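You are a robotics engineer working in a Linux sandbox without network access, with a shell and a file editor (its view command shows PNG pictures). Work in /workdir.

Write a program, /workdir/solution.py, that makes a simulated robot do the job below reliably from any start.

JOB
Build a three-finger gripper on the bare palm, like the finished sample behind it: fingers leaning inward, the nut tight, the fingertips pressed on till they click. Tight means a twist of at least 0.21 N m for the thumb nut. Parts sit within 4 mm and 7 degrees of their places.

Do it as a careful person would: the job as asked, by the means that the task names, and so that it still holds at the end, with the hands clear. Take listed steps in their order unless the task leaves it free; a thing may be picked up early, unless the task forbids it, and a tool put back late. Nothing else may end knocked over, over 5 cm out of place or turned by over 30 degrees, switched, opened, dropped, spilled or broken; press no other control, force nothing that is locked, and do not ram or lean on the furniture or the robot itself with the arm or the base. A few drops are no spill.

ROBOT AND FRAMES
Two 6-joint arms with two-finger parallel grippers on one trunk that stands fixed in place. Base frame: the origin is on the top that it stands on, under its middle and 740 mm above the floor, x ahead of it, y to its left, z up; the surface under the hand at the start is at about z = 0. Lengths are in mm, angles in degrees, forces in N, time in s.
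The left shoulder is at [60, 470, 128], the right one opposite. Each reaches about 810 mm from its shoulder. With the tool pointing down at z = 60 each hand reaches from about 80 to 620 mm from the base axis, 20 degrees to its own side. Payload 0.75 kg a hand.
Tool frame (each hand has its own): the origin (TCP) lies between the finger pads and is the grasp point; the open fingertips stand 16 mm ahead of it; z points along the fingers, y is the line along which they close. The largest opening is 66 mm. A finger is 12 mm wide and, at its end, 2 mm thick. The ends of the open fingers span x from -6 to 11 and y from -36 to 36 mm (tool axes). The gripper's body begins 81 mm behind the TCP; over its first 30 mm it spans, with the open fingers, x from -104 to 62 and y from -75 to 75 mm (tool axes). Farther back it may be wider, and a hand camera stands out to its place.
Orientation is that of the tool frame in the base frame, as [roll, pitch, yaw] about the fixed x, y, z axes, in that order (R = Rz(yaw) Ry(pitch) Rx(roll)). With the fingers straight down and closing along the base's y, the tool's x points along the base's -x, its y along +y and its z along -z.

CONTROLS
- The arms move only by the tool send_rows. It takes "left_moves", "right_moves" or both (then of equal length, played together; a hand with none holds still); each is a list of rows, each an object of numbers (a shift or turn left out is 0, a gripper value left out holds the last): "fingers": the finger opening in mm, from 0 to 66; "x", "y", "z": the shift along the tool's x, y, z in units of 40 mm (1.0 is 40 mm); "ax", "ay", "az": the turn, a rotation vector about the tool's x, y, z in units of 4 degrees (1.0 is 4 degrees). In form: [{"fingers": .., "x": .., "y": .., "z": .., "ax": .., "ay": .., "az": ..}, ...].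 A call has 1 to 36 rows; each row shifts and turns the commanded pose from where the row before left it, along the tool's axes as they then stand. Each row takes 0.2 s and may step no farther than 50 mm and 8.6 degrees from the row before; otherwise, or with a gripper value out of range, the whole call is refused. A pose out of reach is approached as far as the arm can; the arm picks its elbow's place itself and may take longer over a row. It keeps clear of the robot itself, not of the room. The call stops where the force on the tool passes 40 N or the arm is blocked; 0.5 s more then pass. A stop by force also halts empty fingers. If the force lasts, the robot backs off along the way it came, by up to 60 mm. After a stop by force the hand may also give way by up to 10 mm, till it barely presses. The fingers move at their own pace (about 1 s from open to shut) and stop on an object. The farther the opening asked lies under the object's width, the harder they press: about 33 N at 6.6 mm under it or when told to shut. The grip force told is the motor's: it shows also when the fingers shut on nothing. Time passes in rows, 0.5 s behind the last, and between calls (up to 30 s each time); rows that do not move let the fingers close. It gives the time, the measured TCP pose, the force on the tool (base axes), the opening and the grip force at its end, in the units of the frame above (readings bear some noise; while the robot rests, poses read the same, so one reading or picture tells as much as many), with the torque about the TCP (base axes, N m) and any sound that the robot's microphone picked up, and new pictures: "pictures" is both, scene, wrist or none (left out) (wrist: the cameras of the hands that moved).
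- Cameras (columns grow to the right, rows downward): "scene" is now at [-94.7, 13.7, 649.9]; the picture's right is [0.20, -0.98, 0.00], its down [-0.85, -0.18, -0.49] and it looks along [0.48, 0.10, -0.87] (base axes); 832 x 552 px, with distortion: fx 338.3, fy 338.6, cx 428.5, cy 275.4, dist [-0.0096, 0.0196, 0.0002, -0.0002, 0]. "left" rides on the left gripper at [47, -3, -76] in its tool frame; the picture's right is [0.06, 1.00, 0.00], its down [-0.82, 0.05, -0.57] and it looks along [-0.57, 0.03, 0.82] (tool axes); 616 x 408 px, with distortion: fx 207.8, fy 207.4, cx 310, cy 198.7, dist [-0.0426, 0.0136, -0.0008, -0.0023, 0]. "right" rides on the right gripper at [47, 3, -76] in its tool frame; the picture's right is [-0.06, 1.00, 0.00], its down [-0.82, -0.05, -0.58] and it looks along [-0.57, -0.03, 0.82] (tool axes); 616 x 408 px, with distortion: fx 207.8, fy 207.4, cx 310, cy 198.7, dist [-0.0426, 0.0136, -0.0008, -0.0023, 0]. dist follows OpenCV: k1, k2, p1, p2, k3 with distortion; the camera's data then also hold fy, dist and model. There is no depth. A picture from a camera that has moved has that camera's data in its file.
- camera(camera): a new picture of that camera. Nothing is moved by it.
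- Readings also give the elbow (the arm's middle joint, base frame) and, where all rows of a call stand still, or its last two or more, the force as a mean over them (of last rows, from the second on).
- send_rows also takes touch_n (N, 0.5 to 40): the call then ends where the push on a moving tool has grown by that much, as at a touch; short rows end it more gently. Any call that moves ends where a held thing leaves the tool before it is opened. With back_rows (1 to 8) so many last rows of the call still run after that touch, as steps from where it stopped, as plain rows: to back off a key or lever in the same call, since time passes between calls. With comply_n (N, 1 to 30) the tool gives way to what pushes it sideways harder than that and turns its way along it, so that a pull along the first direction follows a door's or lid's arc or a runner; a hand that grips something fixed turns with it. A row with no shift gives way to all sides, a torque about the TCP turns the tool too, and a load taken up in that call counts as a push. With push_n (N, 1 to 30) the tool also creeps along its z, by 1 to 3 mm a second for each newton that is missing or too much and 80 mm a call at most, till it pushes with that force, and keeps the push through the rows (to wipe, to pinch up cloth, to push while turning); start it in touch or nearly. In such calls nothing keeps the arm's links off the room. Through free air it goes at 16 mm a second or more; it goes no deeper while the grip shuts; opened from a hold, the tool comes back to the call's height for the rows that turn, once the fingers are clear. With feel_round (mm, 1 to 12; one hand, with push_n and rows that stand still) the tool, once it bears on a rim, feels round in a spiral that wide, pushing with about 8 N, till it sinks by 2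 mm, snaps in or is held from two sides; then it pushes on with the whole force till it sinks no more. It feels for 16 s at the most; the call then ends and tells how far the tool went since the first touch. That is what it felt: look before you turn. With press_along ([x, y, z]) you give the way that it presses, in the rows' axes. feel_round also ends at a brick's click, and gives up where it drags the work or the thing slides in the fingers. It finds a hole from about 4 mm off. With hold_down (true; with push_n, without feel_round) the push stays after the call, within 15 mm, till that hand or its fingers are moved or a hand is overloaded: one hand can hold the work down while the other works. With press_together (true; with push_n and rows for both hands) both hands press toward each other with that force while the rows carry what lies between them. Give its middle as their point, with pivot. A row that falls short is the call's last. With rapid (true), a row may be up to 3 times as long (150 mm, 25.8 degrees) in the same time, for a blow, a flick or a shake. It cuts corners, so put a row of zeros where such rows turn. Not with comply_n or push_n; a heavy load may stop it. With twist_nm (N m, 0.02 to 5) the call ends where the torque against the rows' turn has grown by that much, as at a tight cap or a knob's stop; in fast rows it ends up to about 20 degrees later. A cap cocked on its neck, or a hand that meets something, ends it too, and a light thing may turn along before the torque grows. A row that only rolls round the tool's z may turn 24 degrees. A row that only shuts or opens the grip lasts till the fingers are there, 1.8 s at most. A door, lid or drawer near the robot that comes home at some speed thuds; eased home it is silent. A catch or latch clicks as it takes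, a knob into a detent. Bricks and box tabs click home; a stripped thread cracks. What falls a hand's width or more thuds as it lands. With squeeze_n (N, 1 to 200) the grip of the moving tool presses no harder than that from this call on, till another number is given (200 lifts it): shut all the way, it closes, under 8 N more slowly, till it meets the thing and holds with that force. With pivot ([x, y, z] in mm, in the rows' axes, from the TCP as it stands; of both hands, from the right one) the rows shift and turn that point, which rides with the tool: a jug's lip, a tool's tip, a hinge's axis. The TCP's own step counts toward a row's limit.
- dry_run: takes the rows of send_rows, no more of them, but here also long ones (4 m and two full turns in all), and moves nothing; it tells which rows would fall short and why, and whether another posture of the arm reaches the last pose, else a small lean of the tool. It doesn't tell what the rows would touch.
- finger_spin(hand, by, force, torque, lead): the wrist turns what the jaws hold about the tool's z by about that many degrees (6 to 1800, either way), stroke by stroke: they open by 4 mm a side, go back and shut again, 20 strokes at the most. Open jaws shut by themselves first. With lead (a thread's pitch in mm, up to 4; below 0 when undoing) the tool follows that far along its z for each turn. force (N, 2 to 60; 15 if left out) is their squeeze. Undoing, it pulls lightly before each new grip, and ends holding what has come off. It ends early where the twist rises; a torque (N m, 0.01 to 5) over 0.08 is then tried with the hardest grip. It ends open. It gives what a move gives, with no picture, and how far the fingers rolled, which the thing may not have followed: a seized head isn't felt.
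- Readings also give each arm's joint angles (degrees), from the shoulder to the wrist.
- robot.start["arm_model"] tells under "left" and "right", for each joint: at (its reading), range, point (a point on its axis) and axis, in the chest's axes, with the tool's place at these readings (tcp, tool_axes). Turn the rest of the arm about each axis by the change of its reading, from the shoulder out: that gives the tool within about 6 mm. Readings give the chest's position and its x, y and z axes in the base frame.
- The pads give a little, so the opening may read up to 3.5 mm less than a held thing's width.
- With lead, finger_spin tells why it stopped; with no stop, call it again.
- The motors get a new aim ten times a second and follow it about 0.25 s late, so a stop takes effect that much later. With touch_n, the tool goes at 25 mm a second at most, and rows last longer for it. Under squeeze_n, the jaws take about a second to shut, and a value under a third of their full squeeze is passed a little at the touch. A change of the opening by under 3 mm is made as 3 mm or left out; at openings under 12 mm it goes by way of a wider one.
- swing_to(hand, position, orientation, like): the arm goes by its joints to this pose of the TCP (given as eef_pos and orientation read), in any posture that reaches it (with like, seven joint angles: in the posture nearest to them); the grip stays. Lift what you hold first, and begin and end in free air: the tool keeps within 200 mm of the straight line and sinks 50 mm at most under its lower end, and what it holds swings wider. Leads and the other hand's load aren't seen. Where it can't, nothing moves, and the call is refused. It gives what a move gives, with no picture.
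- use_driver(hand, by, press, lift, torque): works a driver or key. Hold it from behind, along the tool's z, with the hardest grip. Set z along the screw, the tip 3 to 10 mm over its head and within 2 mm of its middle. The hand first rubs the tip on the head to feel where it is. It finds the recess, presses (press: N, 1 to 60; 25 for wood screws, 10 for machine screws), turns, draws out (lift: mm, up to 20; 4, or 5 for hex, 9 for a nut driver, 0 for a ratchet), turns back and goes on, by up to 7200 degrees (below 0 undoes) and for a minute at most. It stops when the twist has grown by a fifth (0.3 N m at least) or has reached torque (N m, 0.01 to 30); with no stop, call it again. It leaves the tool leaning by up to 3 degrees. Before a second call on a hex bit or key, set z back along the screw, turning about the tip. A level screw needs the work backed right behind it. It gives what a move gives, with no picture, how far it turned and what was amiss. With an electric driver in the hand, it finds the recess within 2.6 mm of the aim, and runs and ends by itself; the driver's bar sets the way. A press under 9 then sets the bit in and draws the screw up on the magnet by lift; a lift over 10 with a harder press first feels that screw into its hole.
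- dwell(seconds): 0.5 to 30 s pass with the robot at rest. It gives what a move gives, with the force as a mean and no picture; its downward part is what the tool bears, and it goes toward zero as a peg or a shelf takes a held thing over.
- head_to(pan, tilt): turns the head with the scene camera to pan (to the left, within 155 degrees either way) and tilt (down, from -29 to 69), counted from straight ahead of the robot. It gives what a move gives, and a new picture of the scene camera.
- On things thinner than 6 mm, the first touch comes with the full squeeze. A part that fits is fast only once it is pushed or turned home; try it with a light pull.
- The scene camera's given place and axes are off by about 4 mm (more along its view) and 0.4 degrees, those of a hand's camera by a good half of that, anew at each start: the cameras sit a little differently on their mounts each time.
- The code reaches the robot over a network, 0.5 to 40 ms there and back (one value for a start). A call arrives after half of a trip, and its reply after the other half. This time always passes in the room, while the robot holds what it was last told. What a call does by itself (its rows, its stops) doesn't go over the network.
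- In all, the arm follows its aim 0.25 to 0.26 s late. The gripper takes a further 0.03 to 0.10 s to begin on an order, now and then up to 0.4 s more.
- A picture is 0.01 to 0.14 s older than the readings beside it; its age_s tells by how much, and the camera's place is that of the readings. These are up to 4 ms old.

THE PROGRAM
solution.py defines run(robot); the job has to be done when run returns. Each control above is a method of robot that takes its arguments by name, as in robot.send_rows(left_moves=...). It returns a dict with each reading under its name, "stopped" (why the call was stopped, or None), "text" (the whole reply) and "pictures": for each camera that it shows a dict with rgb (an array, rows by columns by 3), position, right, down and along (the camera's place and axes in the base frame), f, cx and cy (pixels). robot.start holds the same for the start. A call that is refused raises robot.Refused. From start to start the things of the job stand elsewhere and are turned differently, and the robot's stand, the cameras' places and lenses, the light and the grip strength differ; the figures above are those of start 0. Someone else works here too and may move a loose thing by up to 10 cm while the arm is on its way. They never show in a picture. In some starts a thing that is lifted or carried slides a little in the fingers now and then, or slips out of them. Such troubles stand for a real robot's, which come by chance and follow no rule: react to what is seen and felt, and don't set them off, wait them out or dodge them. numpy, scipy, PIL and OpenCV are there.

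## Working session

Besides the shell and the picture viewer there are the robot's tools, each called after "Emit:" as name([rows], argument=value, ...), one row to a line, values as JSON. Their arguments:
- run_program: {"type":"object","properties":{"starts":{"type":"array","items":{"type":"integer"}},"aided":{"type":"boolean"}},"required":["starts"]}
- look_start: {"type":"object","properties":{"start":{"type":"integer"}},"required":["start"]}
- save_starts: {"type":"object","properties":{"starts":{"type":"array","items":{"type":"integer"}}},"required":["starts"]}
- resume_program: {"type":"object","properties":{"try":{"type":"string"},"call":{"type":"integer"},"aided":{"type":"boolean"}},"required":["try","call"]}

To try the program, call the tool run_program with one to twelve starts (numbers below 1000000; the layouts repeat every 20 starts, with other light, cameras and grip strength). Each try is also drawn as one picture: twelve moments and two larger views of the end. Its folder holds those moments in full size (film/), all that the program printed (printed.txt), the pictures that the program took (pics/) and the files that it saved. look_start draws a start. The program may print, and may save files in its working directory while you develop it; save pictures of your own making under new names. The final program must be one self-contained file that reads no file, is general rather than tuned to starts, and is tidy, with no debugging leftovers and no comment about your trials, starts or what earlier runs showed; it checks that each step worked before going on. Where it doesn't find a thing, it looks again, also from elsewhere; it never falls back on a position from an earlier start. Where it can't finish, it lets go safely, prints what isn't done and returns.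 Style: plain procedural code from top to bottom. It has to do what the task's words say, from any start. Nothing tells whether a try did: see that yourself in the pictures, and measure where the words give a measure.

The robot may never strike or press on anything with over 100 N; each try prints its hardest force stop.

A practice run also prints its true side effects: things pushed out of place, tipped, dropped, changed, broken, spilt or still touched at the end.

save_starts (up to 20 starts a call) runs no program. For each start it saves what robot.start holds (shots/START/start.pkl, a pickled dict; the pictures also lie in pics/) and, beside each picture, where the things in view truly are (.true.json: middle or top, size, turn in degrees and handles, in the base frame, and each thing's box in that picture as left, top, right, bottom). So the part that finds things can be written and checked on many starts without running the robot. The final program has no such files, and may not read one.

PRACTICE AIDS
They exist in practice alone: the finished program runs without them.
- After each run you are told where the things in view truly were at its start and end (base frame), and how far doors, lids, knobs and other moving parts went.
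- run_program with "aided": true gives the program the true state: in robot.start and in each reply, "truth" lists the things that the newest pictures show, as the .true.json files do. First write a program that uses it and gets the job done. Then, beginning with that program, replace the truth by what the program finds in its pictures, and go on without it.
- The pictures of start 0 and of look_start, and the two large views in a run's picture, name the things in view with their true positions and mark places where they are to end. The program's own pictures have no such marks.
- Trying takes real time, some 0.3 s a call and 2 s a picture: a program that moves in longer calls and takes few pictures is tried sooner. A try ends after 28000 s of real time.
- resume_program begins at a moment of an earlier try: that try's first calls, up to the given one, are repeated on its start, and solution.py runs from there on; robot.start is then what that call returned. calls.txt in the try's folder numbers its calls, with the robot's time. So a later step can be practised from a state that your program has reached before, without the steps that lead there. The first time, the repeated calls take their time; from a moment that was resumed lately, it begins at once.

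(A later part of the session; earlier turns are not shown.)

```bash
cd /workdir && cat src/c_arm.py src/d_vision.py
```

```text
# ---------------------------------------------------------------- arms

# Width of the band in which a joint's friction holds it against its motor, shoulder to wrist.
STICKY = np.array([0.2, 1.5, 0.45, 0.1, 0.12, 0.25])
# Stiffness of the joints in N mm per degree.
STIFFNESS = np.array([2500, 4500, 4000, 1000, 2100, 500])
DOWN = turn("y", 180)


def make_arm(robot, side):
    start = robot.start
    model = start["arm_model"][side]
    points = np.array(model["point"], float)
    shoulder, elbow, wrist = points[1], points[3], points[5]
    arm = Record(robot=robot, side=side, bias=np.zeros(6), slack=np.zeros(6), held=None, grip=None,
                 shoulder=np.array(start["chest position"]) + shoulder @ np.array(start["chest axes"]),
                 lengths=(norm(elbow - shoulder), norm(wrist - elbow), norm(model["tcp"] - wrist)))
    take_readings(arm, start)
    arm.aim = arm.read
    real = [0, 1, 3, 4, 5, 6]
    zero = (arm.q - np.array(model["at"])[real]) * [0, 1, 1, 0, 1, 0]
    arm.low, arm.high = np.array(model["range"], float)[real].T + zero
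    arm.low[[2, 4]] = 12, 12
    arm.mount = inv(arm.read) @ camera_pose(start["pictures"][side])
    return arm


def links(arm, q):
    """Elbow, wrist and tool pose at the joint angles q."""
    elbow = shift(*arm.shoulder) @ turn("z", q[0]) @ turn("y", q[1]) @ shift(z=arm.lengths[0])
    wrist = elbow @ turn("y", q[2]) @ shift(z=arm.lengths[1])
    tool = wrist @ turn("z", q[3]) @ turn("y", q[4]) @ turn("z", q[5]) @ shift(z=arm.lengths[2])
    return elbow[:3, 3], wrist[:3, 3], tool


def joints(arm, tool):
    """Joint angles, elbow up, for a tool pose; the elbow is straight where that is too far off."""
    upper, fore, hand = arm.lengths
    reach = tool[:3, 3] - hand * tool[:3, 2] - arm.shoulder
    bend = np.arccos(np.clip((reach @ reach - upper ** 2 - fore ** 2) / (2 * upper * fore), -1, 1))
    lean = np.arctan2(norm(reach[:2]), reach[2]) - np.arctan2(fore * np.sin(bend), upper + fore * np.cos(bend))
    rest = (turn("z", heading(reach)) @ turn("y", np.degrees(lean + bend))).T @ tool
    pitch = np.arccos(np.clip(rest[2, 2], -1, 1))
    return np.r_[heading(reach), np.degrees([lean, bend]), heading(rest[:2, 2]), np.degrees(pitch),
                 heading((-rest[2, 0], rest[2, 1]))]


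def room_in_joints(arm, tool):
    """How far the nearest joint is from its end at that tool pose."""
    q = joints(arm, tool)
    return min((q - arm.low).min(), (arm.high - q).min())


def tool_pose(arm):
    """Where the tool truly is: the readings, corrected by the joints' calibration."""
    return links(arm, arm.q + arm.bias)[2]


def take_readings(arm, reply):
    arm.read = shift(*reply[arm.side + "_eef_pos"])
    arm.read[:3, :3] = Rotation.from_euler("xyz", reply[arm.side + "_orientation"], degrees=True).as_matrix()
    arm.q = joints(arm, arm.read)
    arm.opening = reply[arm.side + "_opening"]
    arm.force = np.array(reply[arm.side + "_contact_force"])
    return reply


def forget_aim(arm):
    """After a call that steered the arm itself, the command is known only to be near the tool."""
    arm.aim, arm.slack = arm.read, np.zeros(6)


def send(arm, aims, **options):
    """Commands the tool through these poses, one a row."""
    for first in range(0, len(aims), 36):
        rows, before, aimed = [], arm.q, joints(arm, arm.aim)
        for aim in aims[first:first + 36]:
            step = to_step(inv(arm.aim) @ aim) / [40, 40, 40, 4, 4, 4]
            rows.append(dict(zip(("x", "y", "z", "ax", "ay", "az"), step.tolist())))
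            arm.aim = aim
        reply = take_readings(arm, arm.robot.send_rows(**{arm.side + "_moves": rows}, **options))
        if reply["stopped"] or "out of reach" in reply["text"]:
            forget_aim(arm)
            raise Trouble(f"the {arm.side} arm stopped short: {reply['stopped'] or 'out of reach'}")
        arm.slack = np.clip(arm.slack + joints(arm, arm.aim) - aimed - (arm.q - before), -STICKY / 2, STICKY / 2)
    return reply


def move_joints(arm, goals, pace=30.0):
    """Moves through these true joint angles, taking up the friction where a joint turns back."""
    aimed, q, slack, aims = joints(arm, arm.aim), arm.q + arm.bias, arm.slack, []
    for goal in goals:
        change = goal - q
        wanted = slack + (np.sign(change) * STICKY / 2 - slack) * np.clip(abs(change) / (0.05 + 0.06 * STICKY), 0, 1) ** 2
        aimed = aimed + wanted - slack
        path = [links(arm, aimed + change * t)[2] for t in np.linspace(0, 1, 9)]
        steps = abs(np.array([to_step(inv(a) @ b) for a, b in zip(path, path[1:])]))
        count = int(8 * max(norm(steps[:, :3], axis=1).max() / pace, norm(steps[:, 3:], axis=1).max() / 5.5)) + 1
        aims += [links(arm, aimed + change * (i + 1) / count)[2] for i in range(count)]
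        aimed, q, slack = aimed + change, goal, wanted
    return send(arm, aims)


def move_straight(arm, goal, pace=15.0):
    now = tool_pose(arm)
    step = to_step(inv(now) @ goal)
    count = int(norm(step[:3]) / 25) + 1
    return move_joints(arm, [joints(arm, now @ from_step(step * (i + 1) / count)) for i in range(count)], pace)


def joint_rates(arm, point):
    """How a point of the tool (given in its frame) shifts and the tool turns, per degree of each joint."""
    now, rates = tool_pose(arm), []
    for step in 0.01 * np.eye(6):
        then = links(arm, arm.q + arm.bias + step)[2]
        rates.append(np.r_[place(then, point) - place(now, point), to_step(then @ inv(now))[3:]] * 100)
    return np.array(rates).T


def miss_of(arm, goal, point):
    now = tool_pose(arm)
    return np.r_[place(goal, point) - place(now, point), to_step(goal @ inv(now))[3:]]


def nudge(arm, goal, point):
    """A small move to the goal that is exact for the point. The sticky shoulder is not turned back for a trifle."""
    rates, miss = joint_rates(arm, point), miss_of(arm, goal, point)
    change = np.linalg.solve(rates, miss)
    if abs(change[1]) < 0.6 and change[1] * arm.slack[1] < 0.1:
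        weights = np.array([5, 5, 2, 1, 1, 1])
        rates[:, 1] = 0
        change = np.linalg.lstsq(rates * weights[:, None], miss * weights, rcond=None)[0]
    return move_joints(arm, [arm.q + arm.bias + change], 8)


def settle(arm, goal, point=(0, 0, 0), across=0.4, along=1.5, tries=8):
    """Brings the tool to the goal, its point to within the given level and upright distances."""
    if norm(miss_of(arm, goal, point)) > 12:
        move_straight(arm, goal)
    for _ in range(tries):
        miss = miss_of(arm, goal, point)
        if norm(miss[:2]) < across and abs(miss[2]) < along and abs(miss[5]) < 0.4 + across and norm(miss[3:]) < 1.6:
            break
        nudge(arm, goal, point)


def set_jaws(arm, opening, **options):
    return take_readings(arm, arm.robot.send_rows(**{arm.side + "_moves": [{"fingers": float(opening)}]}, **options))


def camera_pose(picture):
    pose = shift(*picture["position"])
    pose[:3, :3] = Rotation.from_matrix(np.c_[picture["right"], picture["down"], picture["along"]]).as_matrix()
    return pose




# ---------------------------------------------------------------- pictures

MAT_COLOUR = np.array([72, 100, 77], np.float32)


def ramp(values, zero, one):
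    return np.clip((values - zero) / (one - zero), 0, 1)


def make_view(picture, pose, hand=()):
    """A picture, its camera's pose, the bodies of the hand in front of it, and maps of its colours and edges."""
    rgb = picture["rgb"].astype(np.float32)
    smooth = cv2.GaussianBlur(rgb, (0, 0), 0.8)
    few = smooth[::4, ::4].reshape(-1, 3)
    few = few[(few[:, 1] > 1.17 * few[:, 0]) & (few[:, 1] > 1.08 * few[:, 2]) & (few[:, 1] > 35)]
    mat = np.median(few, axis=0) if len(few) > 200 else MAT_COLOUR
    r, g, b = cv2.split(smooth * (MAT_COLOUR / mat))
    blue, warm = ramp((b - g) / (g + 15), 0.12, 0.3), ramp((r - b) / (r + 15), 0.25, 0.45)
    red = ramp((r - g) / (r + 5), 0.26, 0.4)
    green = ramp((2 * g - r - b) / (2 * g + 10), 0.09, 0.18) * (1 - blue) * (1 - warm)
    grey = 1 - np.minimum(1, green + blue + warm)
    colours = dict(green=green, blue=blue, orange=warm * red, brass=warm * (1 - red), grey=grey,
                   black=grey * ramp(g, 90, 70), white=grey * ramp(g, 75, 100), laden=grey * ramp(g, 130, 100) + warm * red,
                   wood=ramp((r - b) / (r + 15), 0.15, 0.25) * (1 - red))
    gx, gy = cv2.Sobel(smooth, -1, 1, 0, scale=1 / 8), cv2.Sobel(smooth, -1, 0, 1, scale=1 / 8)
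    xx, yy, xy = (gx * gx).sum(2), (gy * gy).sum(2), (gx * gy).sum(2)
    grain = float(np.sqrt(np.median((xx + yy)[::4, ::4])))
    floor = xx + yy + (2 + 1.5 * grain) ** 2
    ways = cv2.GaussianBlur(np.dstack([(xx - yy) / floor, 2 * xy / floor]), (0, 0), 0.8)
    return Record(rgb=rgb, pose=pose, back=inv(pose), hand=list(hand), colours=colours, ways=ways, grain=grain,
                  size=np.array(rgb.shape[1::-1]), focal=np.array([picture["f"], picture["fy"]]),
                  centre=np.array([picture["cx"], picture["cy"]]), dist=np.array(picture["dist"], float))


def project(view, points):
    local = place(view.back, points)
    x, y = (local[..., :2] / np.maximum(local[..., 2:], 5)).T
    k1, k2, p1, p2, _ = view.dist
    r = np.minimum(x * x + y * y, 3)
    gain = 1 + r * (k1 + r * k2) + np.clip(2 * (p1 * y + p2 * x), -0.02, 0.02)
    bent = [x * gain + p2 * r, y * gain + p1 * r]
    return np.array(bent).T * view.focal + view.centre


def at_height(view, pixel, z):
    """The point at height z that shows in that pixel."""
    lens = np.array([[view.focal[0], 0, view.centre[0]], [0, view.focal[1], view.centre[1]], [0, 0, 1]])
    ray = view.pose[:3, :3] @ np.append(cv2.undistortPoints(np.array([[pixel]], float), lens, view.dist), 1)
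    return view.pose[:3, 3] + ray * (z - view.pose[2, 3]) / min(ray[2], -0.01)


def silhouette(view, bodies, grow=0):
    """A mask of where these bodies, each a shape and its pose, would show."""
    mask = np.zeros(view.size[::-1], np.uint8)
    for shape, pose in bodies:
        for solid in shape.solids:
            corners = place(pose, solid)
            depth = place(view.back, corners)[:, 2] - 8
            if depth.max() > 0:
                if depth.min() < 0:
                    front, behind = corners[depth > 0], corners[depth <= 0]
                    share = depth[depth > 0, None] / (depth[depth > 0, None] - depth[depth <= 0])
                    cuts = front[:, None] + share[..., None] * (behind - front[:, None])
                    corners = np.vstack([front, *cuts])
                hull = cv2.convexHull(np.round(project(view, corners) * 16).astype(np.int32))
                cv2.fillConvexPoly(mask, hull, 255, cv2.LINE_AA, 4)
    mask = (mask > 215).astype(np.uint8)
    return cv2.dilate(mask, np.ones((2 * grow + 1,) * 2, np.uint8)) if grow else mask


def hidden(points, eye, shape, pose, swell):
    """Which points the shape, swollen by that much, hides from the eye."""
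    points, eye = place(inv(pose), points), place(inv(pose), eye)
    covered = np.zeros(len(points), bool)
    rays, to_middle = points - eye, shape.middle - eye
    near = norm(np.cross(rays, to_middle), axis=1) < (shape.radius + swell) * norm(rays, axis=1)
    for faces in shape.planes if near.any() else ():
        a, b = points[near] @ faces[:, :3].T + faces[:, 3] - swell, faces[:, :3] @ eye + faces[:, 3] - swell
        t = a / np.where(a == b, 1e-9, a - b)
        enters, leaves = np.where((a > 0) & (b <= 0), t, 0).max(1), np.where((a <= 0) & (b > 0), t, 1).min(1)
        covered[near] |= (enters < leaves) & ~((a > 0) & (b > 0)).any(1)
    return covered


def visible_edges(view, bodies, others):
    """The edge samples of these bodies that the camera can see."""
    eye, edges = view.pose[:3, 3], []
    for shape, pose in bodies:
        local = [shape.edges]
        for radius, z0, z1, x in shape.rounds:
            towards = place(inv(pose), eye)[:2] - [x, 0]
            spread = np.degrees(np.arccos(min(1, radius / norm(towards))))
            for side in (-spread, spread):
                local.append(place_edges(shift(x) @ turn("z", heading(towards) + side),
                                         line((radius, 0, z0), (radius, 0, z1), 1.5)))
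        edges.append(place_edges(pose, np.vstack(local)))
    edges = np.vstack(edges)
    pixels = project(view, edges[:, :3])
    edges = edges[((pixels > 4) & (pixels < view.size - 5)).all(1) & (place(view.back, edges[:, :3])[:, 2] > 15)]
    for group, swell in ((bodies, -0.25), (others, 0.4), (view.hand, 0.7)):
        for shape, pose in group:
            edges = edges[~hidden(edges[:, :3], eye, shape, pose, swell)]
    return edges


def edge_pixels(view, edges):
    """Pixel, normal and weight of each edge sample."""
    pixels = project(view, edges[:, :3])
    along = (project(view, edges[:, :3] + 0.01 * edges[:, 3:]) - pixels) * 100
    length = norm(along, axis=1) + 1e-9
    return pixels, along[:, ::-1] * [-1, 1] / length[:, None], np.minimum(length / 3, 1)


def nearest_steps(view, pixels, normals, reach):
    """How far along each normal the likeliest step in colour lies, and how clear it is (0 to 1)."""
    offsets = np.arange(-reach - 1, reach + 1.01, 0.25)
    profile = 0
    for aside in (-1, 0, 1):
        spots = (pixels + aside * normals[:, ::-1] * [1, -1])[:, None] + offsets[:, None] * normals[:, None]
        profile = profile + cv2.remap(view.rgb, spots.astype(np.float32), None, cv2.INTER_CUBIC, None, cv2.BORDER_REPLICATE)
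    steps, offsets = norm(profile[:, 6:] - profile[:, :-6], axis=2) / 3, offsets[3:-3]
    peaks = np.pad((steps[:, 1:-1] > steps[:, :-2]) & (steps[:, 1:-1] >= steps[:, 2:]), ((0, 0), (1, 1)))
    merit = peaks * np.minimum(steps, 40) * np.exp(-(offsets / reach) ** 2)
    best = np.clip(merit.argmax(1), 1, len(offsets) - 2)
    before, top, after = (steps[np.arange(len(best)), best + i] for i in (-1, 0, 1))
    fine = np.clip(0.5 * (before - after) / (before - 2 * top + after - 1e-9), -1, 1)
    return offsets[best] + 0.25 * fine, ramp(top, 3 + 1.5 * view.grain, 8 + 3 * view.grain) * (merit.max(1) > 0)


def pixel_rates(view, points, frame):
    """How the points' pixels move with each of the six small steps in the frame."""
    pixels = project(view, points)
    slides = np.stack([(project(view, points + 0.01 * axis) - pixels) * 100 for axis in frame[:3, :3].T], -1)
    return np.dstack([slides, np.radians(np.cross(place(inv(frame), points)[:, None], slides))])


def moved(bodies, change):
    return [(shape, change @ pose) for shape, pose in bodies]


def fit_edges(view, bodies, others, frame, doubt, start=np.zeros(6), reaches=(3, 2, 1.5, 1.5)):
    """Moves the bodies as one till their edges lie on the picture's.

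    The doubt says how far they may be off, as six steps in the frame. Returns the change of pose, the share
    and the amount of visible edge that agrees, and how firmly the picture holds each step.
    """
    step, firmness, share, amount = np.array(start, float), np.zeros((6, 6)), 0.0, 0.0
    prior = np.diag(1 / np.square(doubt))
    for reach in reaches:
        change = frame @ from_step(step) @ inv(frame)
        edges = visible_edges(view, moved(bodies, change), others)
        if len(edges) < 8:
            return Record(change=change, share=0.0, amount=0.0, firmness=firmness)
        pixels, normals, weights = edge_pixels(view, edges)
        offsets, clear = nearest_steps(view, pixels, normals, reach)
        rates = np.einsum("ni,nij->nj", normals, pixel_rates(view, edges[:, :3], frame @ shift(*step[:3])))
        more = np.zeros(6)
        for width in (reach / 2, reach / 4, max(0.35, reach / 6)):
            trust = 2 * weights * clear / (1 + ((offsets - rates @ more) / width) ** 2)
            firmness = rates.T @ (rates * trust[:, None])
            more = np.linalg.solve(firmness + prior, rates.T @ (trust * offsets) - prior @ step)
        step += more
        amount = weights @ (clear * (abs(offsets - rates @ more) < 0.7))
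        share = amount / weights.sum()
    return Record(change=frame @ from_step(step) @ inv(frame), share=share, amount=amount, firmness=firmness)


def evidence(view, colour, others):
    """For each pixel: whether it has the colour (1 to -1, 0 where something else explains it), and its edge's way."""
    has = 2 * view.colours[colour] - 1
    alike = [(shape, pose) for shape, pose in others if shape.colour == colour or colour in ("grey", "black", "white")]
    has[silhouette(view, alike, 1) > 0] *= 0.0
    has[(silhouette(view, others) > 0) & (has < 0)] *= 0.5
    layers = np.dstack([has, view.ways])
    layers[silhouette(view, view.hand, 1) > 0] = 0
    return cv2.copyMakeBorder(layers, 64, 64, 64, 64, cv2.BORDER_CONSTANT)


def best_shift(view, layers, bodies, others, reach):
    """Slides the bodies' look over the picture. Returns the best shift and its scores for colour and edges."""
    mask = silhouette(view, bodies)
    x, y, width, height = cv2.boundingRect(cv2.dilate(mask, None))
    edges = visible_edges(view, bodies, others)
    if width < 4 or height < 4 or len(edges) < 8:
        return Record(shift=np.zeros(2), score=-1.0, area=0.0, length=0.0, colour=0.0, edge=0.0)
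    pixels, normals, weights = edge_pixels(view, edges)
    look = np.zeros((height, width, 3), np.float32)
    look[..., 0] = mask[y:y + height, x:x + width]
    area, length = look[..., 0].sum(), weights.sum()
    columns, rows = np.clip(np.round(pixels).astype(int) - [x, y], 0, [width - 1, height - 1]).T
    way = np.c_[normals[:, 0] ** 2 - normals[:, 1] ** 2, 2 * normals[:, 0] * normals[:, 1]]
    np.add.at(look[..., 1:], (rows, columns), way * weights[:, None] * area / length)
    patch = layers[y + 64 - reach:y + 64 + height + reach, x + 64 - reach:x + 64 + width + reach]
    _, _, _, (dx, dy) = cv2.minMaxLoc(cv2.matchTemplate(patch, look, cv2.TM_CCORR))
    sums = (patch[dy:dy + height, dx:dx + width] * look).sum((0, 1))
    return Record(shift=np.array([dx, dy]) - reach, area=area, length=length, colour=sums[0],
                  edge=sums[1:].sum() * length / area)


def best_fit(view, guesses, others, doubt, reach, axes=np.eye(4), keep=3):
    """Of several guesses, each a list of bodies, the one that best explains the picture once it is fitted.

    The doubt counts along the given axes, about the first body's middle; reach is in pixels.
    """
    shape = guesses[0][0][0]
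    layers = evidence(view, shape.colour, others)
    matches = [best_shift(view, layers, bodies, others, reach) for bodies in guesses]
    area, length = max(m.area for m in matches) + 1, max(m.length for m in matches) + 1

    def merit(match):
        return match.colour / area + (match.edge - 0.2 * match.length) / length

    fits = []
    for match, bodies in sorted(zip(matches, guesses), key=lambda pair: -merit(pair[0]))[:keep]:
        frame = axes.copy()
        frame[:3, 3] = place(bodies[0][1], shape.middle)
        seen = visible_edges(view, bodies, others)
        rates = pixel_rates(view, seen[:, :3].mean(0, keepdims=True) if len(seen) else frame[None, :3, 3], frame)[0]
        gain = rates.T * np.square(doubt)[:, None]
        fit = fit_edges(view, bodies, others, frame, doubt, gain @ np.linalg.solve(rates @ gain + np.eye(2), match.shift),
                        (5, 3, 2, 1.5, 1.5) if area > 5000 else (3, 2, 1.5, 1.5))
        fit.pose = fit.change @ bodies[0][1]
        match = best_shift(view, layers, moved(bodies, fit.change), others, 0)
        fit.merit = merit(match) + (fit.amount - 0.4 * match.length) / length
        fit.merit += 0.12 * (fit.pose[2, 2] > 0.9)
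        fit.frame = frame
        fits.append(fit)
    fit = max(fits, key=lambda fit: fit.merit)
    inside = silhouette(view, [(shape, fit.pose)]) > 0
    around = (silhouette(view, [(shape, fit.pose)], 4) > 0) & (silhouette(view, [(shape, fit.pose)], 1) == 0)
    has = layers[64:-64, 64:-64, 0]
    fit.cover = np.maximum(has[inside], 0).sum() / (abs(has[inside]).sum() + 0.1 * inside.sum() + 1)
    fit.spill = np.maximum(has[around], 0).sum() / (around.sum() + 1)
    return fit
```

```bash
cd /workdir && cat src/e_search.py src/f_paths.py src/g_look.py dev/x_common.py dev/x_cal.py dev/mk.sh
```

```text
# ---------------------------------------------------------------- finding things

WANTED = {"stand": 1, "palm": 1, "plate": 1, "knuckle": 3, "nut": 1, "holder": 1, "finger": 3, "tip": 3}
# Half the thickness of each kind's blob, and the share of its outline that its colour fills from afar.
GIRTH = {"stand": 35, "palm": 62, "plate": 26, "knuckle": 13, "nut": 13, "holder": 24, "finger": 10, "tip": 9}
FILL = {"stand": 0.35, "palm": 0.8, "plate": 0.85, "knuckle": 0.72, "nut": 0.72, "holder": 0.75, "finger": 0.7, "tip": 0.5}
SLOTS = [shift(x, 0, 6) @ turn("z", way) for x in (-55, 0, 55) for way in (0, 180)]


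def make_thing(kind, pose):
    return Record(kind=kind, shape=SHAPES[kind], pose=pose, on=None)


def bodies_of(things):
    return [(thing.shape, thing.pose) for thing in things]


def middle_of(thing):
    return place(thing.pose, thing.shape.middle)


def poses_behind(view, pixel, kind, things):
    """The ways in which a thing of that kind could rest so that its middle shows in the pixel."""
    shape, poses = SHAPES[kind], []
    for number, rest in enumerate(shape.rests):
        spot = at_height(view, pixel, place(rest, shape.middle)[2])
        upright = abs(rest[2, 2]) > 0.99
        yaws = np.arange(0, shape.period or 1, 10 if shape.radius > 60 else 20) if upright else np.arange(0, 360, 20)
        if kind != "finger" or number > 0:
            poses += [shift(*spot[:2]) @ turn("z", yaw) @ rest for yaw in yaws]
    for holder in (thing for thing in things if kind == "finger" and thing.kind == "holder"):
        poses += [holder.pose @ slot for slot in SLOTS
                  if norm(project(view, place(holder.pose @ slot, shape.middle)) - pixel) < span(view, holder.pose, 40)]
    return poses


def span(view, pose, length):
    """How many pixels a length takes up at the place of that pose."""
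    return length * view.focal[0] / max(40, place(view.back, pose[:3, 3])[2])


def seeds(view, kind, things):
    """Pixels in the middle of unexplained blobs on the mat that are about as thick as that kind, best first."""
    shape = SHAPES[kind]
    mat = cv2.morphologyEx((view.colours["green"] > 0.5).astype(np.uint8), cv2.MORPH_OPEN, np.ones((9, 9), np.uint8))
    if not mat.any():
        return []
    table = cv2.fillConvexPoly(np.zeros_like(mat), cv2.convexHull(cv2.findNonZero(mat)), 1)
    blobs = (view.colours[shape.colour] > 0.5) * table * (1 - silhouette(view, bodies_of(things) + view.hand, 1))
    blobs = cv2.morphologyEx(blobs, cv2.MORPH_CLOSE, np.ones((3, 3), np.uint8))
    depth = cv2.GaussianBlur(cv2.distanceTransform(blobs, cv2.DIST_L2, 5), (0, 0), 1)
    _, labels, stats, _ = cv2.connectedComponentsWithStats(blobs)
    ranked = []
    for row, column in np.argwhere((depth > 1.2) & (depth == cv2.dilate(depth, np.ones((7, 7), np.uint8)))):
        pixel = np.array([column, row], float)
        spot = at_height(view, pixel, shape.middle[2])
        thickness = depth[row, column] / span(view, shift(*spot), GIRTH[kind])
        if 0.3 < thickness < 1.8 and norm(spot[:2]) < 800:
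            expected = silhouette(view, [(shape, shift(*spot[:2]))]).sum() + 1
            ranked.append((abs(np.log(thickness)) + abs(np.log(stats[labels[row, column], 4] / expected)), pixel))
    return [pixel for oddness, pixel in sorted(ranked, key=lambda pair: pair[0]) if oddness < 4]


def search(view, kind, things, count):
    """Up to that many things of a kind that show in the picture, besides the things already known."""
    shape, found, tried = SHAPES[kind], [], np.zeros(view.size[::-1], np.uint8)
    for pixel in seeds(view, kind, things)[:4 * count + 6]:
        if tried[int(pixel[1]), int(pixel[0])] or sum(thing.fit.belief > 1.65 for thing in found) >= count:
            continue
        known, poses = things + found, poses_behind(view, pixel, kind, things)
        reach = min(50, 4 + int(span(view, poses[0], shape.radius / 2)))
        fit = best_fit(view, [[(shape, pose)] for pose in poses], bodies_of(known), (15, 15, 0.5, 0.3, 0.3, 12), reach, keep=5)
        fit.belief = min(1, fit.cover / FILL[kind]) - fit.spill + fit.share
        if fit.cover > 0.6 * FILL[kind] and fit.spill < 0.4 and fit.belief > 1.2:
            found.append(make_thing(kind, fit.pose))
            found[-1].fit = fit
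            tried |= silhouette(view, bodies_of(found[-1:]), 1)
    return sorted(found, key=lambda thing: -thing.fit.belief)[:count]


# ---------------------------------------------------------------- keeping clear

def jaws_at(tool, opening):
    return [(jaw, tool @ shift(y=side * opening / 2)) for side, jaw in JAWS.items()]


def cloud_of(bodies):
    return np.vstack([place(pose, shape.skin) for shape, pose in bodies])


def gap(bodies, cloud):
    """The least distance from these bodies to the points, as far as it is under 40 mm."""
    least = 40.0
    for shape, pose in bodies:
        near = place(inv(pose), cloud[norm(cloud - place(pose, shape.middle), axis=1) < shape.radius + least])
        for faces in shape.planes if len(near) else ():
            least = min(least, (near @ faces[:, :3].T + faces[:, 3]).max(1).min())
    return least


def lowest(bodies):
    return min(place(pose, shape.corners)[:, 2].min() for shape, pose in bodies)


def clearance(arm, q, opening, cloud, load=()):
    """How near the arm comes to the table or the points. The load is bodies in the tool's frame."""
    elbow, wrist, tool = links(arm, q)
    bodies = [(HAND, tool)] + jaws_at(tool, opening) + moved(load, tool)
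    forearm = wrist - elbow
    high = cloud[cloud[:, 2] > min(elbow[2], wrist[2]) - 90]
    along = np.clip((high - elbow) @ forearm / (forearm @ forearm), 0, 1)
    beside = norm(high - elbow - along[:, None] * forearm, axis=1).min(initial=100) - 42
    return min(gap(bodies, cloud), lowest(bodies), beside)


def obstacles(cell, arm, but=()):
    """Points on everything that this arm could run into."""
    other = cell.arms["left" if arm.side == "right" else "right"]
    things = [thing for thing in cell.things if thing is not arm.held and not any(thing is skip for skip in but)]
    return cloud_of(bodies_of(things) + [(HAND, tool_pose(other))] + jaws_at(tool_pose(other), other.opening))


def travel(cell, arm, goal):
    """Takes the tool to the goal by the lowest way that is clear."""
    cloud = obstacles(cell, arm)
    load = [(arm.held.shape, arm.grip)] if arm.held else []
    start, end = arm.q + arm.bias, joints(arm, goal)

    def raised(q, degrees):
        return q + [0, -degrees, 0, 0, np.clip(degrees, 0, max(0, arm.high[4] - 6 - q[4])) * (abs(q[3]) < 30), 0]

    def drawn_in(q):
        return np.r_[q[0], -5, 95, 0, 85, q[5]]

    def worst(way):
        least = 40.0
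        for a, b in zip([start] + way, way):
            length = norm((b - a) * [8, 9, 6, 4, 4, 2])
            for t in np.linspace(0, 1, int(length / 18) + 2):
                q = a + t * (b - a)
                allowed = min(room_at_start + 2.5 * norm(q - start), room_at_end + 2.5 * norm(q - end), 25)
                least = min(least, clearance(arm, q, arm.opening, cloud, load) - allowed)
                if least < -25:
                    return least
        return least

    room_at_start, room_at_end = (clearance(arm, q, arm.opening, cloud, load) - 3 for q in (start, end))
    ways = [[end]] + [[raised(start, up), raised(end, up), end] for up in (4, 8, 13, 19, 26)]
    ways += [[raised(start, up), drawn_in(start), drawn_in(end), raised(end, up), end] for up in (5, 15)]
    scores = []
    for way in ways:
        scores.append(worst(way))
        if scores[-1] >= 0:
            break
    if max(scores) < -15:
        raise Trouble(f"the {arm.side} arm has no clear way")
    return move_joints(arm, ways[int(np.argmax(scores))])


def park(cell, arm):
    """Takes the arm out of the scene camera's view of the table and out of the other arm's way."""
    goal = shift(300, arm.shoulder[1], 280) @ DOWN
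    if norm(miss_of(arm, goal, np.zeros(3))) > 40:
        travel(cell, arm, goal)


# ---------------------------------------------------------------- looking

def scene_view(cell):
    picture = cell.robot.head_to(pan=0, tilt=64)["pictures"]["scene"]
    return make_view(picture, cell.scene_error @ camera_pose(picture))


def wrist_view(arm):
    reply = take_readings(arm, arm.robot.send_rows(**{arm.side + "_moves": [{}]}, pictures="wrist"))
    tool = tool_pose(arm)
    return make_view(reply["pictures"][arm.side], tool @ arm.mount, jaws_at(tool, arm.opening))


def all_but(cell, things):
    return bodies_of([other for other in cell.things if not any(other is thing for thing in things)])


def first_survey(cell):
    view = scene_view(cell)
    for kind, count in WANTED.items():
        found = search(view, kind, cell.things, count)
        cell.things += found + [make_thing("sample", stand.pose) for stand in found if kind == "stand"]
    cell.palm = [thing for thing in cell.things if thing.kind == "palm"][0]


def calibrate_mount(arm, view):
    """Finds how the camera sits on the hand from where the jaws show."""
    tool = view.pose @ inv(arm.mount)
    jaws = [(Record(**{**vars(jaw), "planes": []}), pose) for jaw, pose in view.hand]
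    bare = Record(**{**vars(view), "hand": []})
    fit = fit_edges(bare, jaws, [], view.pose, (2, 2, 2, 0.25, 0.25, 0.25), reaches=(9, 6, 4, 3, 2, 1.5, 1.5))
    return inv(tool) @ inv(fit.change) @ view.pose, fit.share


def viewpoint(cell, arm, outward, sideways, roll):
    """A pose from which the hand's camera sees the whole palm, leaning and rolled about as asked, or None."""
    top = place(cell.palm.pose, (0, 0, PALM_TOP))
    cloud = obstacles(cell, arm)
    for lean in range(outward, 61, 8):
        for distance in (105, 140):
            pose = (shift(*top) @ turn("z", heading(top - arm.shoulder)) @ turn("y", -lean) @ turn("x", sideways)
                    @ turn("z", roll) @ DOWN @ shift(-25, 0, -distance))
            if room_in_joints(arm, pose) > 12 and clearance(arm, joints(arm, pose), 66, cloud) > 35:
                return pose
    return None


def solve_biases(cell, sights, seen_from_scene):
    """The joints' offsets and the palm's pose that agree best with all sights of the palm. Returns the worst misfit."""
    arms = list(cell.arms.values())

    def misfits(values):
        palm = seen_from_scene @ shift(*values[12:14]) @ turn("z", values[14])
        biases = dict(zip(cell.arms, (values[:6], values[6:12])))
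        each = [to_step(inv(palm) @ links(arm, q + biases[arm.side])[2] @ arm.mount @ seen) for arm, q, seen in sights]
        return np.r_[(np.array(each) / [0.7, 0.7, 0.7, 0.25, 0.25, 0.25]).ravel(), values[:12] / 2.5, values[12:] / [7, 7, 3]]

    solution = least_squares(misfits, np.zeros(15))
    for arm, bias in zip(arms, (solution.x[:6], solution.x[6:12])):
        arm.bias = bias
    cell.palm.pose = seen_from_scene @ shift(*solution.x[12:14]) @ turn("z", solution.x[14])
    cell.log("  misfit", solution.fun[:-15].reshape(-1, 6)[-1], solution.x)
    return abs(solution.fun[:-15]).max()


def calibrate(cell):
    """The joints' readings are some degrees off. Each hand looks at the palm from several sides to learn by how much."""
    seen_from_scene, sights = cell.palm.pose, []
    for arm in cell.arms.values():
        mounts = []
        for outward, sideways, roll in ((10, 0, 0), (-10, 0, -90), (40, 20, 0), (40, -20, 30), (0, 0, 110)):
            goal = viewpoint(cell, arm, outward, sideways, roll)
            if goal is None:
                continue
            travel(cell, arm, goal)
            view = wrist_view(arm)
            mounts.append(calibrate_mount(arm, view))
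            guesses = [[(cell.palm.shape, cell.palm.pose @ turn("z", yaw))] for yaw in (-5, 0, 5)]
            fit = best_fit(view, guesses, all_but(cell, [cell.palm]), (20, 20, 20, 4, 4, 6), 56, keep=2)
            cell.log(arm.side, "palm", fit.share, fit.amount, fit.cover, to_step(inv(cell.palm.pose) @ fit.pose),
                     "mount", to_step(inv(arm.mount) @ mounts[-1][0]), mounts[-1][1])
            if fit.share < 0.55:
                raise Trouble("the palm is not where it was seen")
            sights.append((arm, arm.q, view.back @ fit.pose))
            good = [to_step(inv(arm.mount) @ mount) for mount, share in mounts if share > 0.6]
            arm.next_mount = arm.mount @ from_step(np.median(good, axis=0)) if good else arm.mount
            solve_biases(cell, sights, seen_from_scene)
        arm.mount = arm.next_mount
        park(cell, arm)
    if solve_biases(cell, sights, seen_from_scene) > 8:
        raise Trouble("the sights of the palm disagree")
    error = shift(*(cell.palm.pose - seen_from_scene)[:3, 3])
    cell.scene_error = error @ cell.scene_error
    for thing in cell.things:
        if thing.kind not in ("palm", "mast", "base"):
            thing.pose = error @ thing.pose


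def make_cell(robot):
    import pickle, time
    np.set_printoptions(suppress=True, precision=2, linewidth=200)
    out = open("out.txt", "w")
    cell = Record(robot=robot, arms={side: make_arm(robot, side) for side in ("left", "right")}, scene_error=np.eye(4))
    cell.things = [make_thing("mast", np.eye(4))] + [make_thing("base", shift(*arm.shoulder[:2])) for arm in cell.arms.values()]
    cell.log = lambda *a: print(*[round(float(x), 2) if isinstance(x, (float, np.floating)) else x for x in a], file=out, flush=True)
    return cell


def run(robot):
    import pickle
    cell = make_cell(robot)
    for arm in cell.arms.values():
        park(cell, arm)
    first_survey(cell)
    for t in cell.things[3:]: cell.log(t.kind, t.pose[:3, 3], heading(t.pose[:2, 0]), t.pose[2, 2])
    calibrate(cell)
    arm = cell.arms["right"]; shots = []
    for kind, views in (("finger", ((0, 0, 70), (180, 0, 70), (90, 0, 50), (270, 0, 50), (45, 0, 40), (225, 20, 40))), ("tip", ((0, 0, 30), (0, 35, 30), (120, 0, 10)))):
        things = sorted([t for t in cell.things if t.kind == kind], key=lambda t: norm(t.pose[:2, 3] - arm.shoulder[:2]))
        t = things[1] if kind == "finger" else things[0]
        for yaw, tilt, back in views:
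            goal = t.pose @ shift(z=75 if kind == "finger" else 25) @ turn("z", yaw) @ turn("y", -tilt) @ DOWN @ shift(z=-back)
            if room_in_joints(arm, goal) < 5 or clearance(arm, joints(arm, goal), 66, obstacles(cell, arm)) < 12: continue
            travel(cell, arm, goal); settle(arm, goal, across=2, along=3)
            r = take_readings(arm, robot.send_rows(right_moves=[{}], pictures="wrist"))
            shots.append((kind, r["pictures"]["right"], tool_pose(arm), arm.mount, arm.opening))
    park(cell, arm)
    pickle.dump((shots, [(t.kind, t.pose) for t in cell.things]), open("log.pkl", "wb"))
#!/bin/bash
# usage: mk.sh experiment.py  (core sources + experiment -> solution.py)
cd /workdir; cat src/[a-y]_*.py "$@" > solution.py; python3 -m py_compile solution.py && wc -l solution.py
```

View /workdir/start0/pics/000_scene.png

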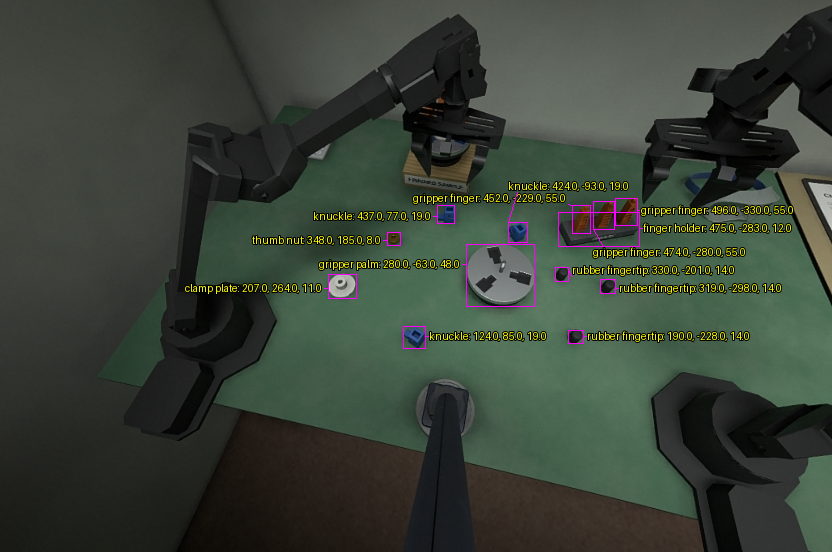

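```bash
cd /workdir && cat runs/010_start3/out.txt; cat runs/010_start15/out.txt | head -20; cat dev/lib.py dev/t_scene.py dev/t_close.py; ls runs/010_start3 runs/010_start3/pics | head -60; cat shots/0/pics/000_scene.true.json | head -c 3000
```

```text
stand [553.56 170.3    0.05] -1.2 1.0
sample [553.56 170.3    0.05] -1.2 1.0
palm [263.15 -44.16  -0.09] 117.15 1.0
plate [294.01 115.    -0.07] 0.0 1.0
knuckle [330.53 318.84  -0.04] -71.0 1.0
knuckle [435.89  19.33  -0.04] 23.49 1.0
knuckle [423.92  96.01  -0.04] 26.05 1.0
nut [203.76 118.65  -0.02] -0.0 1.0
holder [ 390.32 -246.82   -0.13] 103.7 1.0
finger [ 375.23 -192.41    5.89] -75.65 1.0
finger [ 386.09 -244.3     5.89] -77.45 1.0
finger [ 399.17 -296.14    5.88] -76.59 1.0
tip [  96.43 -298.61   -0.02] -0.0 1.0
tip [ 134.64 -103.73   -0.01] 0.0 1.0
tip [ 262.98 -205.58   -0.01] -0.0 1.0
left palm 0.97 207.1 0.91 [-4.71  0.81 -4.08  4.65 -0.57  7.43] mount [-0.92 -0.8  -3.12  0.02  0.08  0.09] 1.0
  misfit [-0.05 -0.    0.01  0.19 -0.13  0.07] [-2.79 -0.57  0.57  4.24  0.11  2.37 -0.    0.   -0.   -0.    0.    0.   -3.3  -0.45  2.65]
left palm 1.0 203.22 0.91 [ 2.56  3.67 -0.62  0.33  0.02 -0.04] mount [-0.93 -0.83 -3.14  0.01  0.08  0.09] 0.98
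  misfit [ 2.19  2.17 -0.49  0.48 -0.11 -0.02] [-2.85 -0.66  0.67  4.6   0.19  0.85  0.    0.   -0.   -0.   -0.   -0.   -1.04  0.11  4.11]
left palm 0.95 245.21 0.8 [-2.96 -1.25  2.3   0.86  0.54 -0.36] mount [-0.91 -0.8  -3.12  0.02  0.07  0.09] 0.97
  misfit [ 0.24 -1.46  0.89  0.63  0.29 -0.98] [-2.84 -1.18  1.68  4.57 -0.42  2.2  -0.    0.    0.    0.   -0.    0.   -0.39 -0.81  2.62]
left palm 0.96 213.9 0.85 [ 0.89  1.09 -2.15  0.29  0.04  0.32] mount [-0.9  -0.79 -3.14  0.03  0.07  0.09] 1.0
  misfit [-0.    0.47 -1.6   1.2   1.08  0.91] [-2.77 -0.95  1.26  4.45 -0.33  2.39 -0.   -0.    0.    0.    0.    0.   -1.9  -0.61  2.63]
left palm 1.0 203.56 0.91 [ 3.33 -2.75 -1.53 -0.03  0.42  0.01] mount [-0.91 -0.79 -3.15  0.02  0.07  0.08] 1.0
  misfit [ 3.63 -2.9  -1.56  0.21  1.59  0.02] [-2.78 -1.22  1.63  4.37 -0.42  2.36  0.    0.    0.    0.    0.    0.    0.11 -0.78  2.66]
right palm 0.9 219.9 0.91 [ -2.05 -17.02   1.2   -1.2    0.33   2.14] mount [ 0.35 -1.68  3.05 -0.01 -0.14  0.08] 0.98
  misfit [ 0.01 -0.06  0.01  0.13  0.03  0.07] [-2.19 -0.41  0.58  4.35 -0.12  2.47  0.26 -0.85  1.33  0.71  0.35  1.8  -1.79 -5.74  3.17]
right palm 0.96 198.61 0.91 [ 2.19 -3.58  0.29 -0.74 -0.12 -0.  ] mount [ 0.31 -1.52  2.86  0.02 -0.08  0.12] 0.99
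  misfit [ 0.63 -0.65 -0.51 -0.93 -0.76  0.07] [ -1.6   -0.43   0.6    4.35  -0.12   2.46  -0.26   0.33  -0.55   0.83   1.46   0.65  -2.18 -11.4    3.76]
right palm 0.78 176.49 0.87 [-1.62  1.03 -1.05  0.2  -0.04  0.14] mount [ 0.23 -1.54  2.78 -0.04 -0.07  0.12] 0.8
  misfit [-0.91  0.11 -0.15  0.37 -0.38  0.82] [ -1.5   -0.39   0.55   4.35  -0.11   2.41  -0.34   0.61  -1.04   0.84   1.72   0.49  -2.49 -12.34   3.92]
right palm 0.73 171.64 0.83 [ 2.27  0.03  2.28 -0.59  0.31 -0.23] mount [ 0.2  -1.56  3.    0.02 -0.07  0.03] 0.92
  misfit [ 0.72  0.49  0.99 -1.23  0.81 -0.54] [ -1.73  -0.37   0.52   4.35  -0.11   2.4   -0.37   0.33  -0.55   1.08   1.61   0.56  -2.43 -10.14   3.7 ]
right palm 0.99 190.4 0.91 [-0.39 -1.04  0.45  0.18 -0.04  0.02] mount [ 0.33 -1.74  3.1  -0.04 -0.12  0.11] 1.0
  misfit [-0.39 -1.17  0.5   0.73 -0.17  0.08] [ -1.69  -0.38   0.54   4.35  -0.11   2.41  -0.38   0.37  -0.61   1.09   1.62   0.53  -2.39 -10.53   3.73]
  misfit [-0.94  0.29  0.01 -0.41 -1.03  0.13] [ -1.72  -0.35   0.49   4.35  -0.1    2.38  -0.38  -0.4    0.05   1.08   1.38   0.36  -2.59 -10.19   3.74]
stand [575.26 186.66  -0.01] 0.16 1.0
sample [575.26 186.66  -0.01] 0.16 1.0
palm [299.47 -20.9   -0.29] 7.75 1.0
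plate [ 65.55 106.85  -0.08] 0.0 1.0
knuckle [155.03 102.6   -0.04] -15.64 1.0
knuckle [242.1  319.66  -0.02] 128.32 1.0
knuckle [306.59 314.66  -0.03] 72.45 1.0
nut [285.34 213.78  -0.  ] -0.0 1.0
holder [ 388.96 -236.4    -0.09] 128.71 1.0
finger [ 421.45 -278.65    5.88] -51.28 1.0
tip [ 279.58 -164.78   -0.01] 0.0 1.0
tip [ 187.86 -194.01   -0.01] 0.0 1.0
tip [128.73 -69.03  -0.  ] 0.0 1.0
left palm 0.97 209.43 0.91 [-3.7  -8.2  -4.68  0.37  0.21 -0.65] mount [-0.86 -0.42  0.25  0.06  0.15 -0.11] 0.98
  misfit [ 0.02 -0.07  0.03  0.18  0.05 -0.  ] [ 0.52 -0.94  0.77  0.11 -0.19 -0.08  0.   -0.    0.   -0.   -0.    0.    1.3  -5.22 -0.05]
left palm 0.99 198.6 0.91 [-0.85 -0.92 -0.06 -0.09  0.01 -0.06] mount [-0.84 -0.54  0.2  -0.04  0.12 -0.11] 0.96
  misfit [-0.44 -0.21 -0.02 -0.1  -0.12 -0.08] [ 0.45 -1.05  0.95  0.27 -0.2  -1.16 -0.   -0.   -0.    0.    0.   -0.    0.63 -4.75  0.93]
left palm 0.74 176.83 0.85 [ 1.76  2.94 -1.69 -0.   -0.16  0.35] mount [-0.85 -0.45  0.25  0.04  0.13 -0.14] 1.0
  misfit [ 0.91  0.77 -0.56 -1.73 -0.69  0.42] [ 0.24 -0.69  0.36  0.55 -0.03 -1.79 -0.   -0.   -0.    0.    0.    0.    1.   -6.11  1.42]
left palm 0.85 183.96 0.84 [-1.56 -1.33 -0.33 -0.36  0.47 -0.01] mount [-0.81 -0.51  0.22  0.    0.13 -0.11] 1.0
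import json,glob,pickle,sys,time
from core import *
import mont
np.set_printoptions(suppress=True,precision=2,linewidth=200)
def picture(f):
    c=json.load(open(f[:-4]+'.json')); c['rgb']=cv2.imread(f)[...,::-1].copy(); return c
def view_of(f,hand=()):
    c=picture(f); return make_view(c,camera_pose(c),hand)
KIND={'gripper palm':'palm','clamp plate':'plate','knuckle':'knuckle','gripper finger':'finger','thumb nut':'nut','rubber fingertip':'tip','finger holder':'holder'}
def true_pose(t):
    k=KIND[t['name']];P=shift(*t['centre'])@turn('z',t['yaw'])
    m={'palm':(0,0,48),'plate':(0,0,11),'knuckle':(-8,0,19),'finger':(-3.5,0,49),'nut':(0,0,7.5),'tip':(0,0,13.5),'holder':(0,0,12)}[k]
    P=P@shift(*-np.array(m,float))
    if k=='palm':P=P@turn('z',90)
    return k,P
def draw(view,groups,others=(),scale=4,pad=12,gamma=0.75,box=None):
    U=[project(view,visible_edges(view,b,others)[:,:3]) for b in groups]
    A=np.vstack(U+[project(view,place(b[0][1],b[0][0].corners)) for b in groups])
    x0,y0=np.clip(A.min(0)-pad,0,view.size-20).astype(int);x1,y1=np.clip(A.max(0)+pad,20,view.size).astype(int)
    if box is not None:x0,y0,x1,y1=box
    if scale>50: scale=scale/max(x1-x0,y1-y0)
    im=(255*(view.rgb[y0:y1,x0:x1,::-1]/255.)**gamma).astype(np.uint8)
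    im=cv2.resize(im,None,fx=scale,fy=scale,interpolation=cv2.INTER_CUBIC)
    for u,col in zip(U,itertools.cycle([(0,0,255),(0,255,255),(255,0,255),(255,255,0)])):
        for p in u: cv2.circle(im,tuple(np.round(((p-[x0,y0]+0.5)*scale-0.5)*8).astype(int)),6 if scale<2.5 else 8,col,-1,cv2.LINE_AA,3)
    return im
from lib import *
def fixed(): return [make_thing('mast',np.eye(4))]+[make_thing('base',shift(60,y,0)) for y in (470,-470)]
def test(f,tr,verbose=False):
    v=view_of(f);things=fixed();t0=time.time();out=[]
    truth=[true_pose(t)+(t['tilt'],) for t in tr if t['name'] in KIND]
    for k,n in WANTED.items():
        new=search(v,k,things,n);things+=new
        if k=='stand' and new: things.append(make_thing('sample',new[0].pose))
        s=''
        for t in new:
            c=[(norm((p[:3,3]-t.pose[:3,3])[:2]),p) for kk,p,_ in truth if kk==k]
            e=''
            if c:
                d,p=min(c,key=lambda x:x[0]);per=t.shape.period
                y=(heading(t.pose[:2,0])-heading(p[:2,0])+per/2)%per-per/2 if per else 0
                bad=d>20 or abs(y)>12 or t.pose[2,2]<.99
                e='%s%.0f/%.0f/%.0f'%('!!' if bad else '',d,y,angle_between(t.pose[:3,2],UP))
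            if verbose or '!!' in e: s+=' %s(c%.2f s%.2f e%.2f)'%(e,t.fit.cover,t.fit.spill,t.fit.share)
            stats.setdefault(k,[]).append((t.fit.cover,t.fit.spill,t.fit.share))
        if len(new)<n: s+=' MISSING %d'%(n-len(new))
        if s: out.append(k+s)
    print(f,'%.1fs'%(time.time()-t0),' | '.join(out),flush=True)
    return v,things
stats={}
if __name__=='__main__':
    for s in map(int,sys.argv[1:]):
        v,things=test(f'../shots/{s}/pics/000_scene.png',json.load(open(f'../shots/{s}/pics/000_scene.true.json'))['things'])
    for k,x in stats.items(): print(k,np.min(x,0),np.median(x,0),np.max(x,0))
    cv2.imwrite('/tmp/a.png',draw(v,[bodies_of([t]) for t in things if len(t.shape.edges)],scale=3))
from lib import *
def load(run):
    shots,things=pickle.load(open(f'../runs/{run}/log.pkl','rb'))
    things=[make_thing(k,p) for k,p in things]
    return [(k,make_view(p,tool@m,jaws_at(tool,o)),tool) for k,p,tool,m,o in shots],things
if __name__=='__main__':
  ims=[]
  for run in ('010_start3','010_start19'):
    V,things=load(run)
    for k,v,tool in V:
        t=min([t for t in things if t.kind==k],key=lambda t:norm(middle_of(t)-place(tool,(0,0,60))))
        group=[t] if k=='tip' else [x for x in things if x.kind in('finger','holder')]
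        rest=[x for x in things if not any(x is g for g in group)]
        group.sort(key=lambda x:x is not t)
        f=best_fit(v,[bodies_of(group)],bodies_of(rest),(10,10,2,.6,.6,4),24)
        B=moved(bodies_of(group),f.change)
        g=best_fit(v,[B[:1]],B[1:]+bodies_of(rest),(2,2,1,2,2,3),3)
        print(k,'%.2f %.2f'%(f.share,g.share),to_step(inv(t.pose)@f.pose),to_step(inv(f.pose)@g.pose))
        ims.append(draw(v,[[(t.shape,g.pose)]],B[1:],scale=440))
  mont.mont(ims,'/tmp/a.png',6,1,1)
runs/010_start3:
calls.txt
film
film.png
log.pkl
out.txt
pics
printed.txt
solution.py

runs/010_start3/pics:
000_left.json
000_left.png
000_right.json
000_right.png
000_scene.json
000_scene.png
004_scene.json
004_scene.png
007_left.json
007_left.png
009_left.json
009_left.png
013_left.json
013_left.png
015_left.json
015_left.png
018_left.json
018_left.png
022_right.json
022_right.png
025_right.json
025_right.png
028_right.json
028_right.png
030_right.json
030_right.png
033_right.json
033_right.png
038_right.json
038_right.png
043_right.json
043_right.png
046_right.json
046_right.png
049_right.json
049_right.png
055_right.json
055_right.png
060_right.json
060_right.png
{"time_s": 0.0, "things": [{"name": "gripper palm", "centre": [280.0, -63.0, 48.0], "size": [138.0, 138.0, 96.0], "yaw": -68.0, "tilt": 0, "foot_top_z": [0.0, 96.0], "box": [466, 244, 534, 306]}, {"name": "clamp plate", "centre": [207.0, 264.0, 11.0], "size": [58.0, 58.0, 22.0], "yaw": 74.0, "tilt": 0, "foot_top_z": [0.0, 22.0], "box": [328, 274, 356, 298]}, {"name": "knuckle", "centre": [124.0, 85.0, 19.0], "size": [40.0, 24.0, 38.0], "yaw": -113.0, "tilt": 0, "foot_top_z": [0.0, 38.0], "box": [403, 326, 425, 348]}, {"name": "gripper finger", "centre": [452.0, -229.0, 55.0], "size": [31.0, 18.0, 98.0], "yaw": -67.0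, "tilt": 0, "foot_top_z": [6.0, 104.0], "box": [572, 205, 590, 233]}, {"name": "knuckle", "centre": [424.0, -93.0, 19.0], "size": [40.0, 24.0, 38.0], "yaw": -142.0, "tilt": 0, "foot_top_z": [0.0, 38.0], "box": [508, 222, 527, 242]}, {"name": "gripper finger", "centre": [474.0, -280.0, 55.0], "size": [31.0, 18.0, 98.0], "yaw": -67.0, "tilt": 0, "foot_top_z": [6.0, 104.0], "box": [593, 201, 614, 229]}, {"name": "knuckle", "centre": [437.0, 77.0, 19.0], "size": [40.0, 24.0, 38.0], "yaw": -81.0, "tilt": 0, "foot_top_z": [0.0, 38.0], "box": [437, 205, 454, 223]}, {"name": "gripper finger", "centre": [496.0, -330.0, 55.0], "size": [31.0, 18.0, 98.0], "yaw": -67.0, "tilt": 0, "foot_top_z": [6.0, 104.0], "box": [615, 198, 637, 225]}, {"name": "thumb nut", "centre": [348.0, 185.0, 8.0], "size": [30.0, 30.0, 15.0], "yaw": -125.0, "tilt": 0, "foot_top_z": [0.0, 15.0], "box": [387, 232, 400, 245]}, {"name": "rubber fingertip", "centre": [330.0, -201.0, 14.0], "size": [22.0, 22.0, 27.0], "yaw": -76.0, "tilt": 0, "foot_top_z": [0.0, 27.0], "box": [555, 267, 568, 281]}, {"name": "rubber fingertip", "centre": [319.0, -298.0, 14.0], "size": [22.0, 22.0, 27.0], "yaw": 113.0, "tilt": 0, "foot_top_z": [0.0, 27.0], "box": [600, 279, 615, 293]}, {"name": "rubber fingertip", "centre": [190.0, -228.0, 14.0], "size": [22.0, 22.0, 27.0], "yaw": -124.0, "tilt": 0, "foot_top_z": [0.0, 27.0], "box": [568, 330, 583, 343]}, {"name": "finger holder", "centre": [475.0, -283.0, 12.0], "size": [170.0, 56.0, 24.0], "yaw": -67.0, "tilt": 0, "foot_top_z": [0.0, 24.0], "box": [558, 212, 639, 246]}]}
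```

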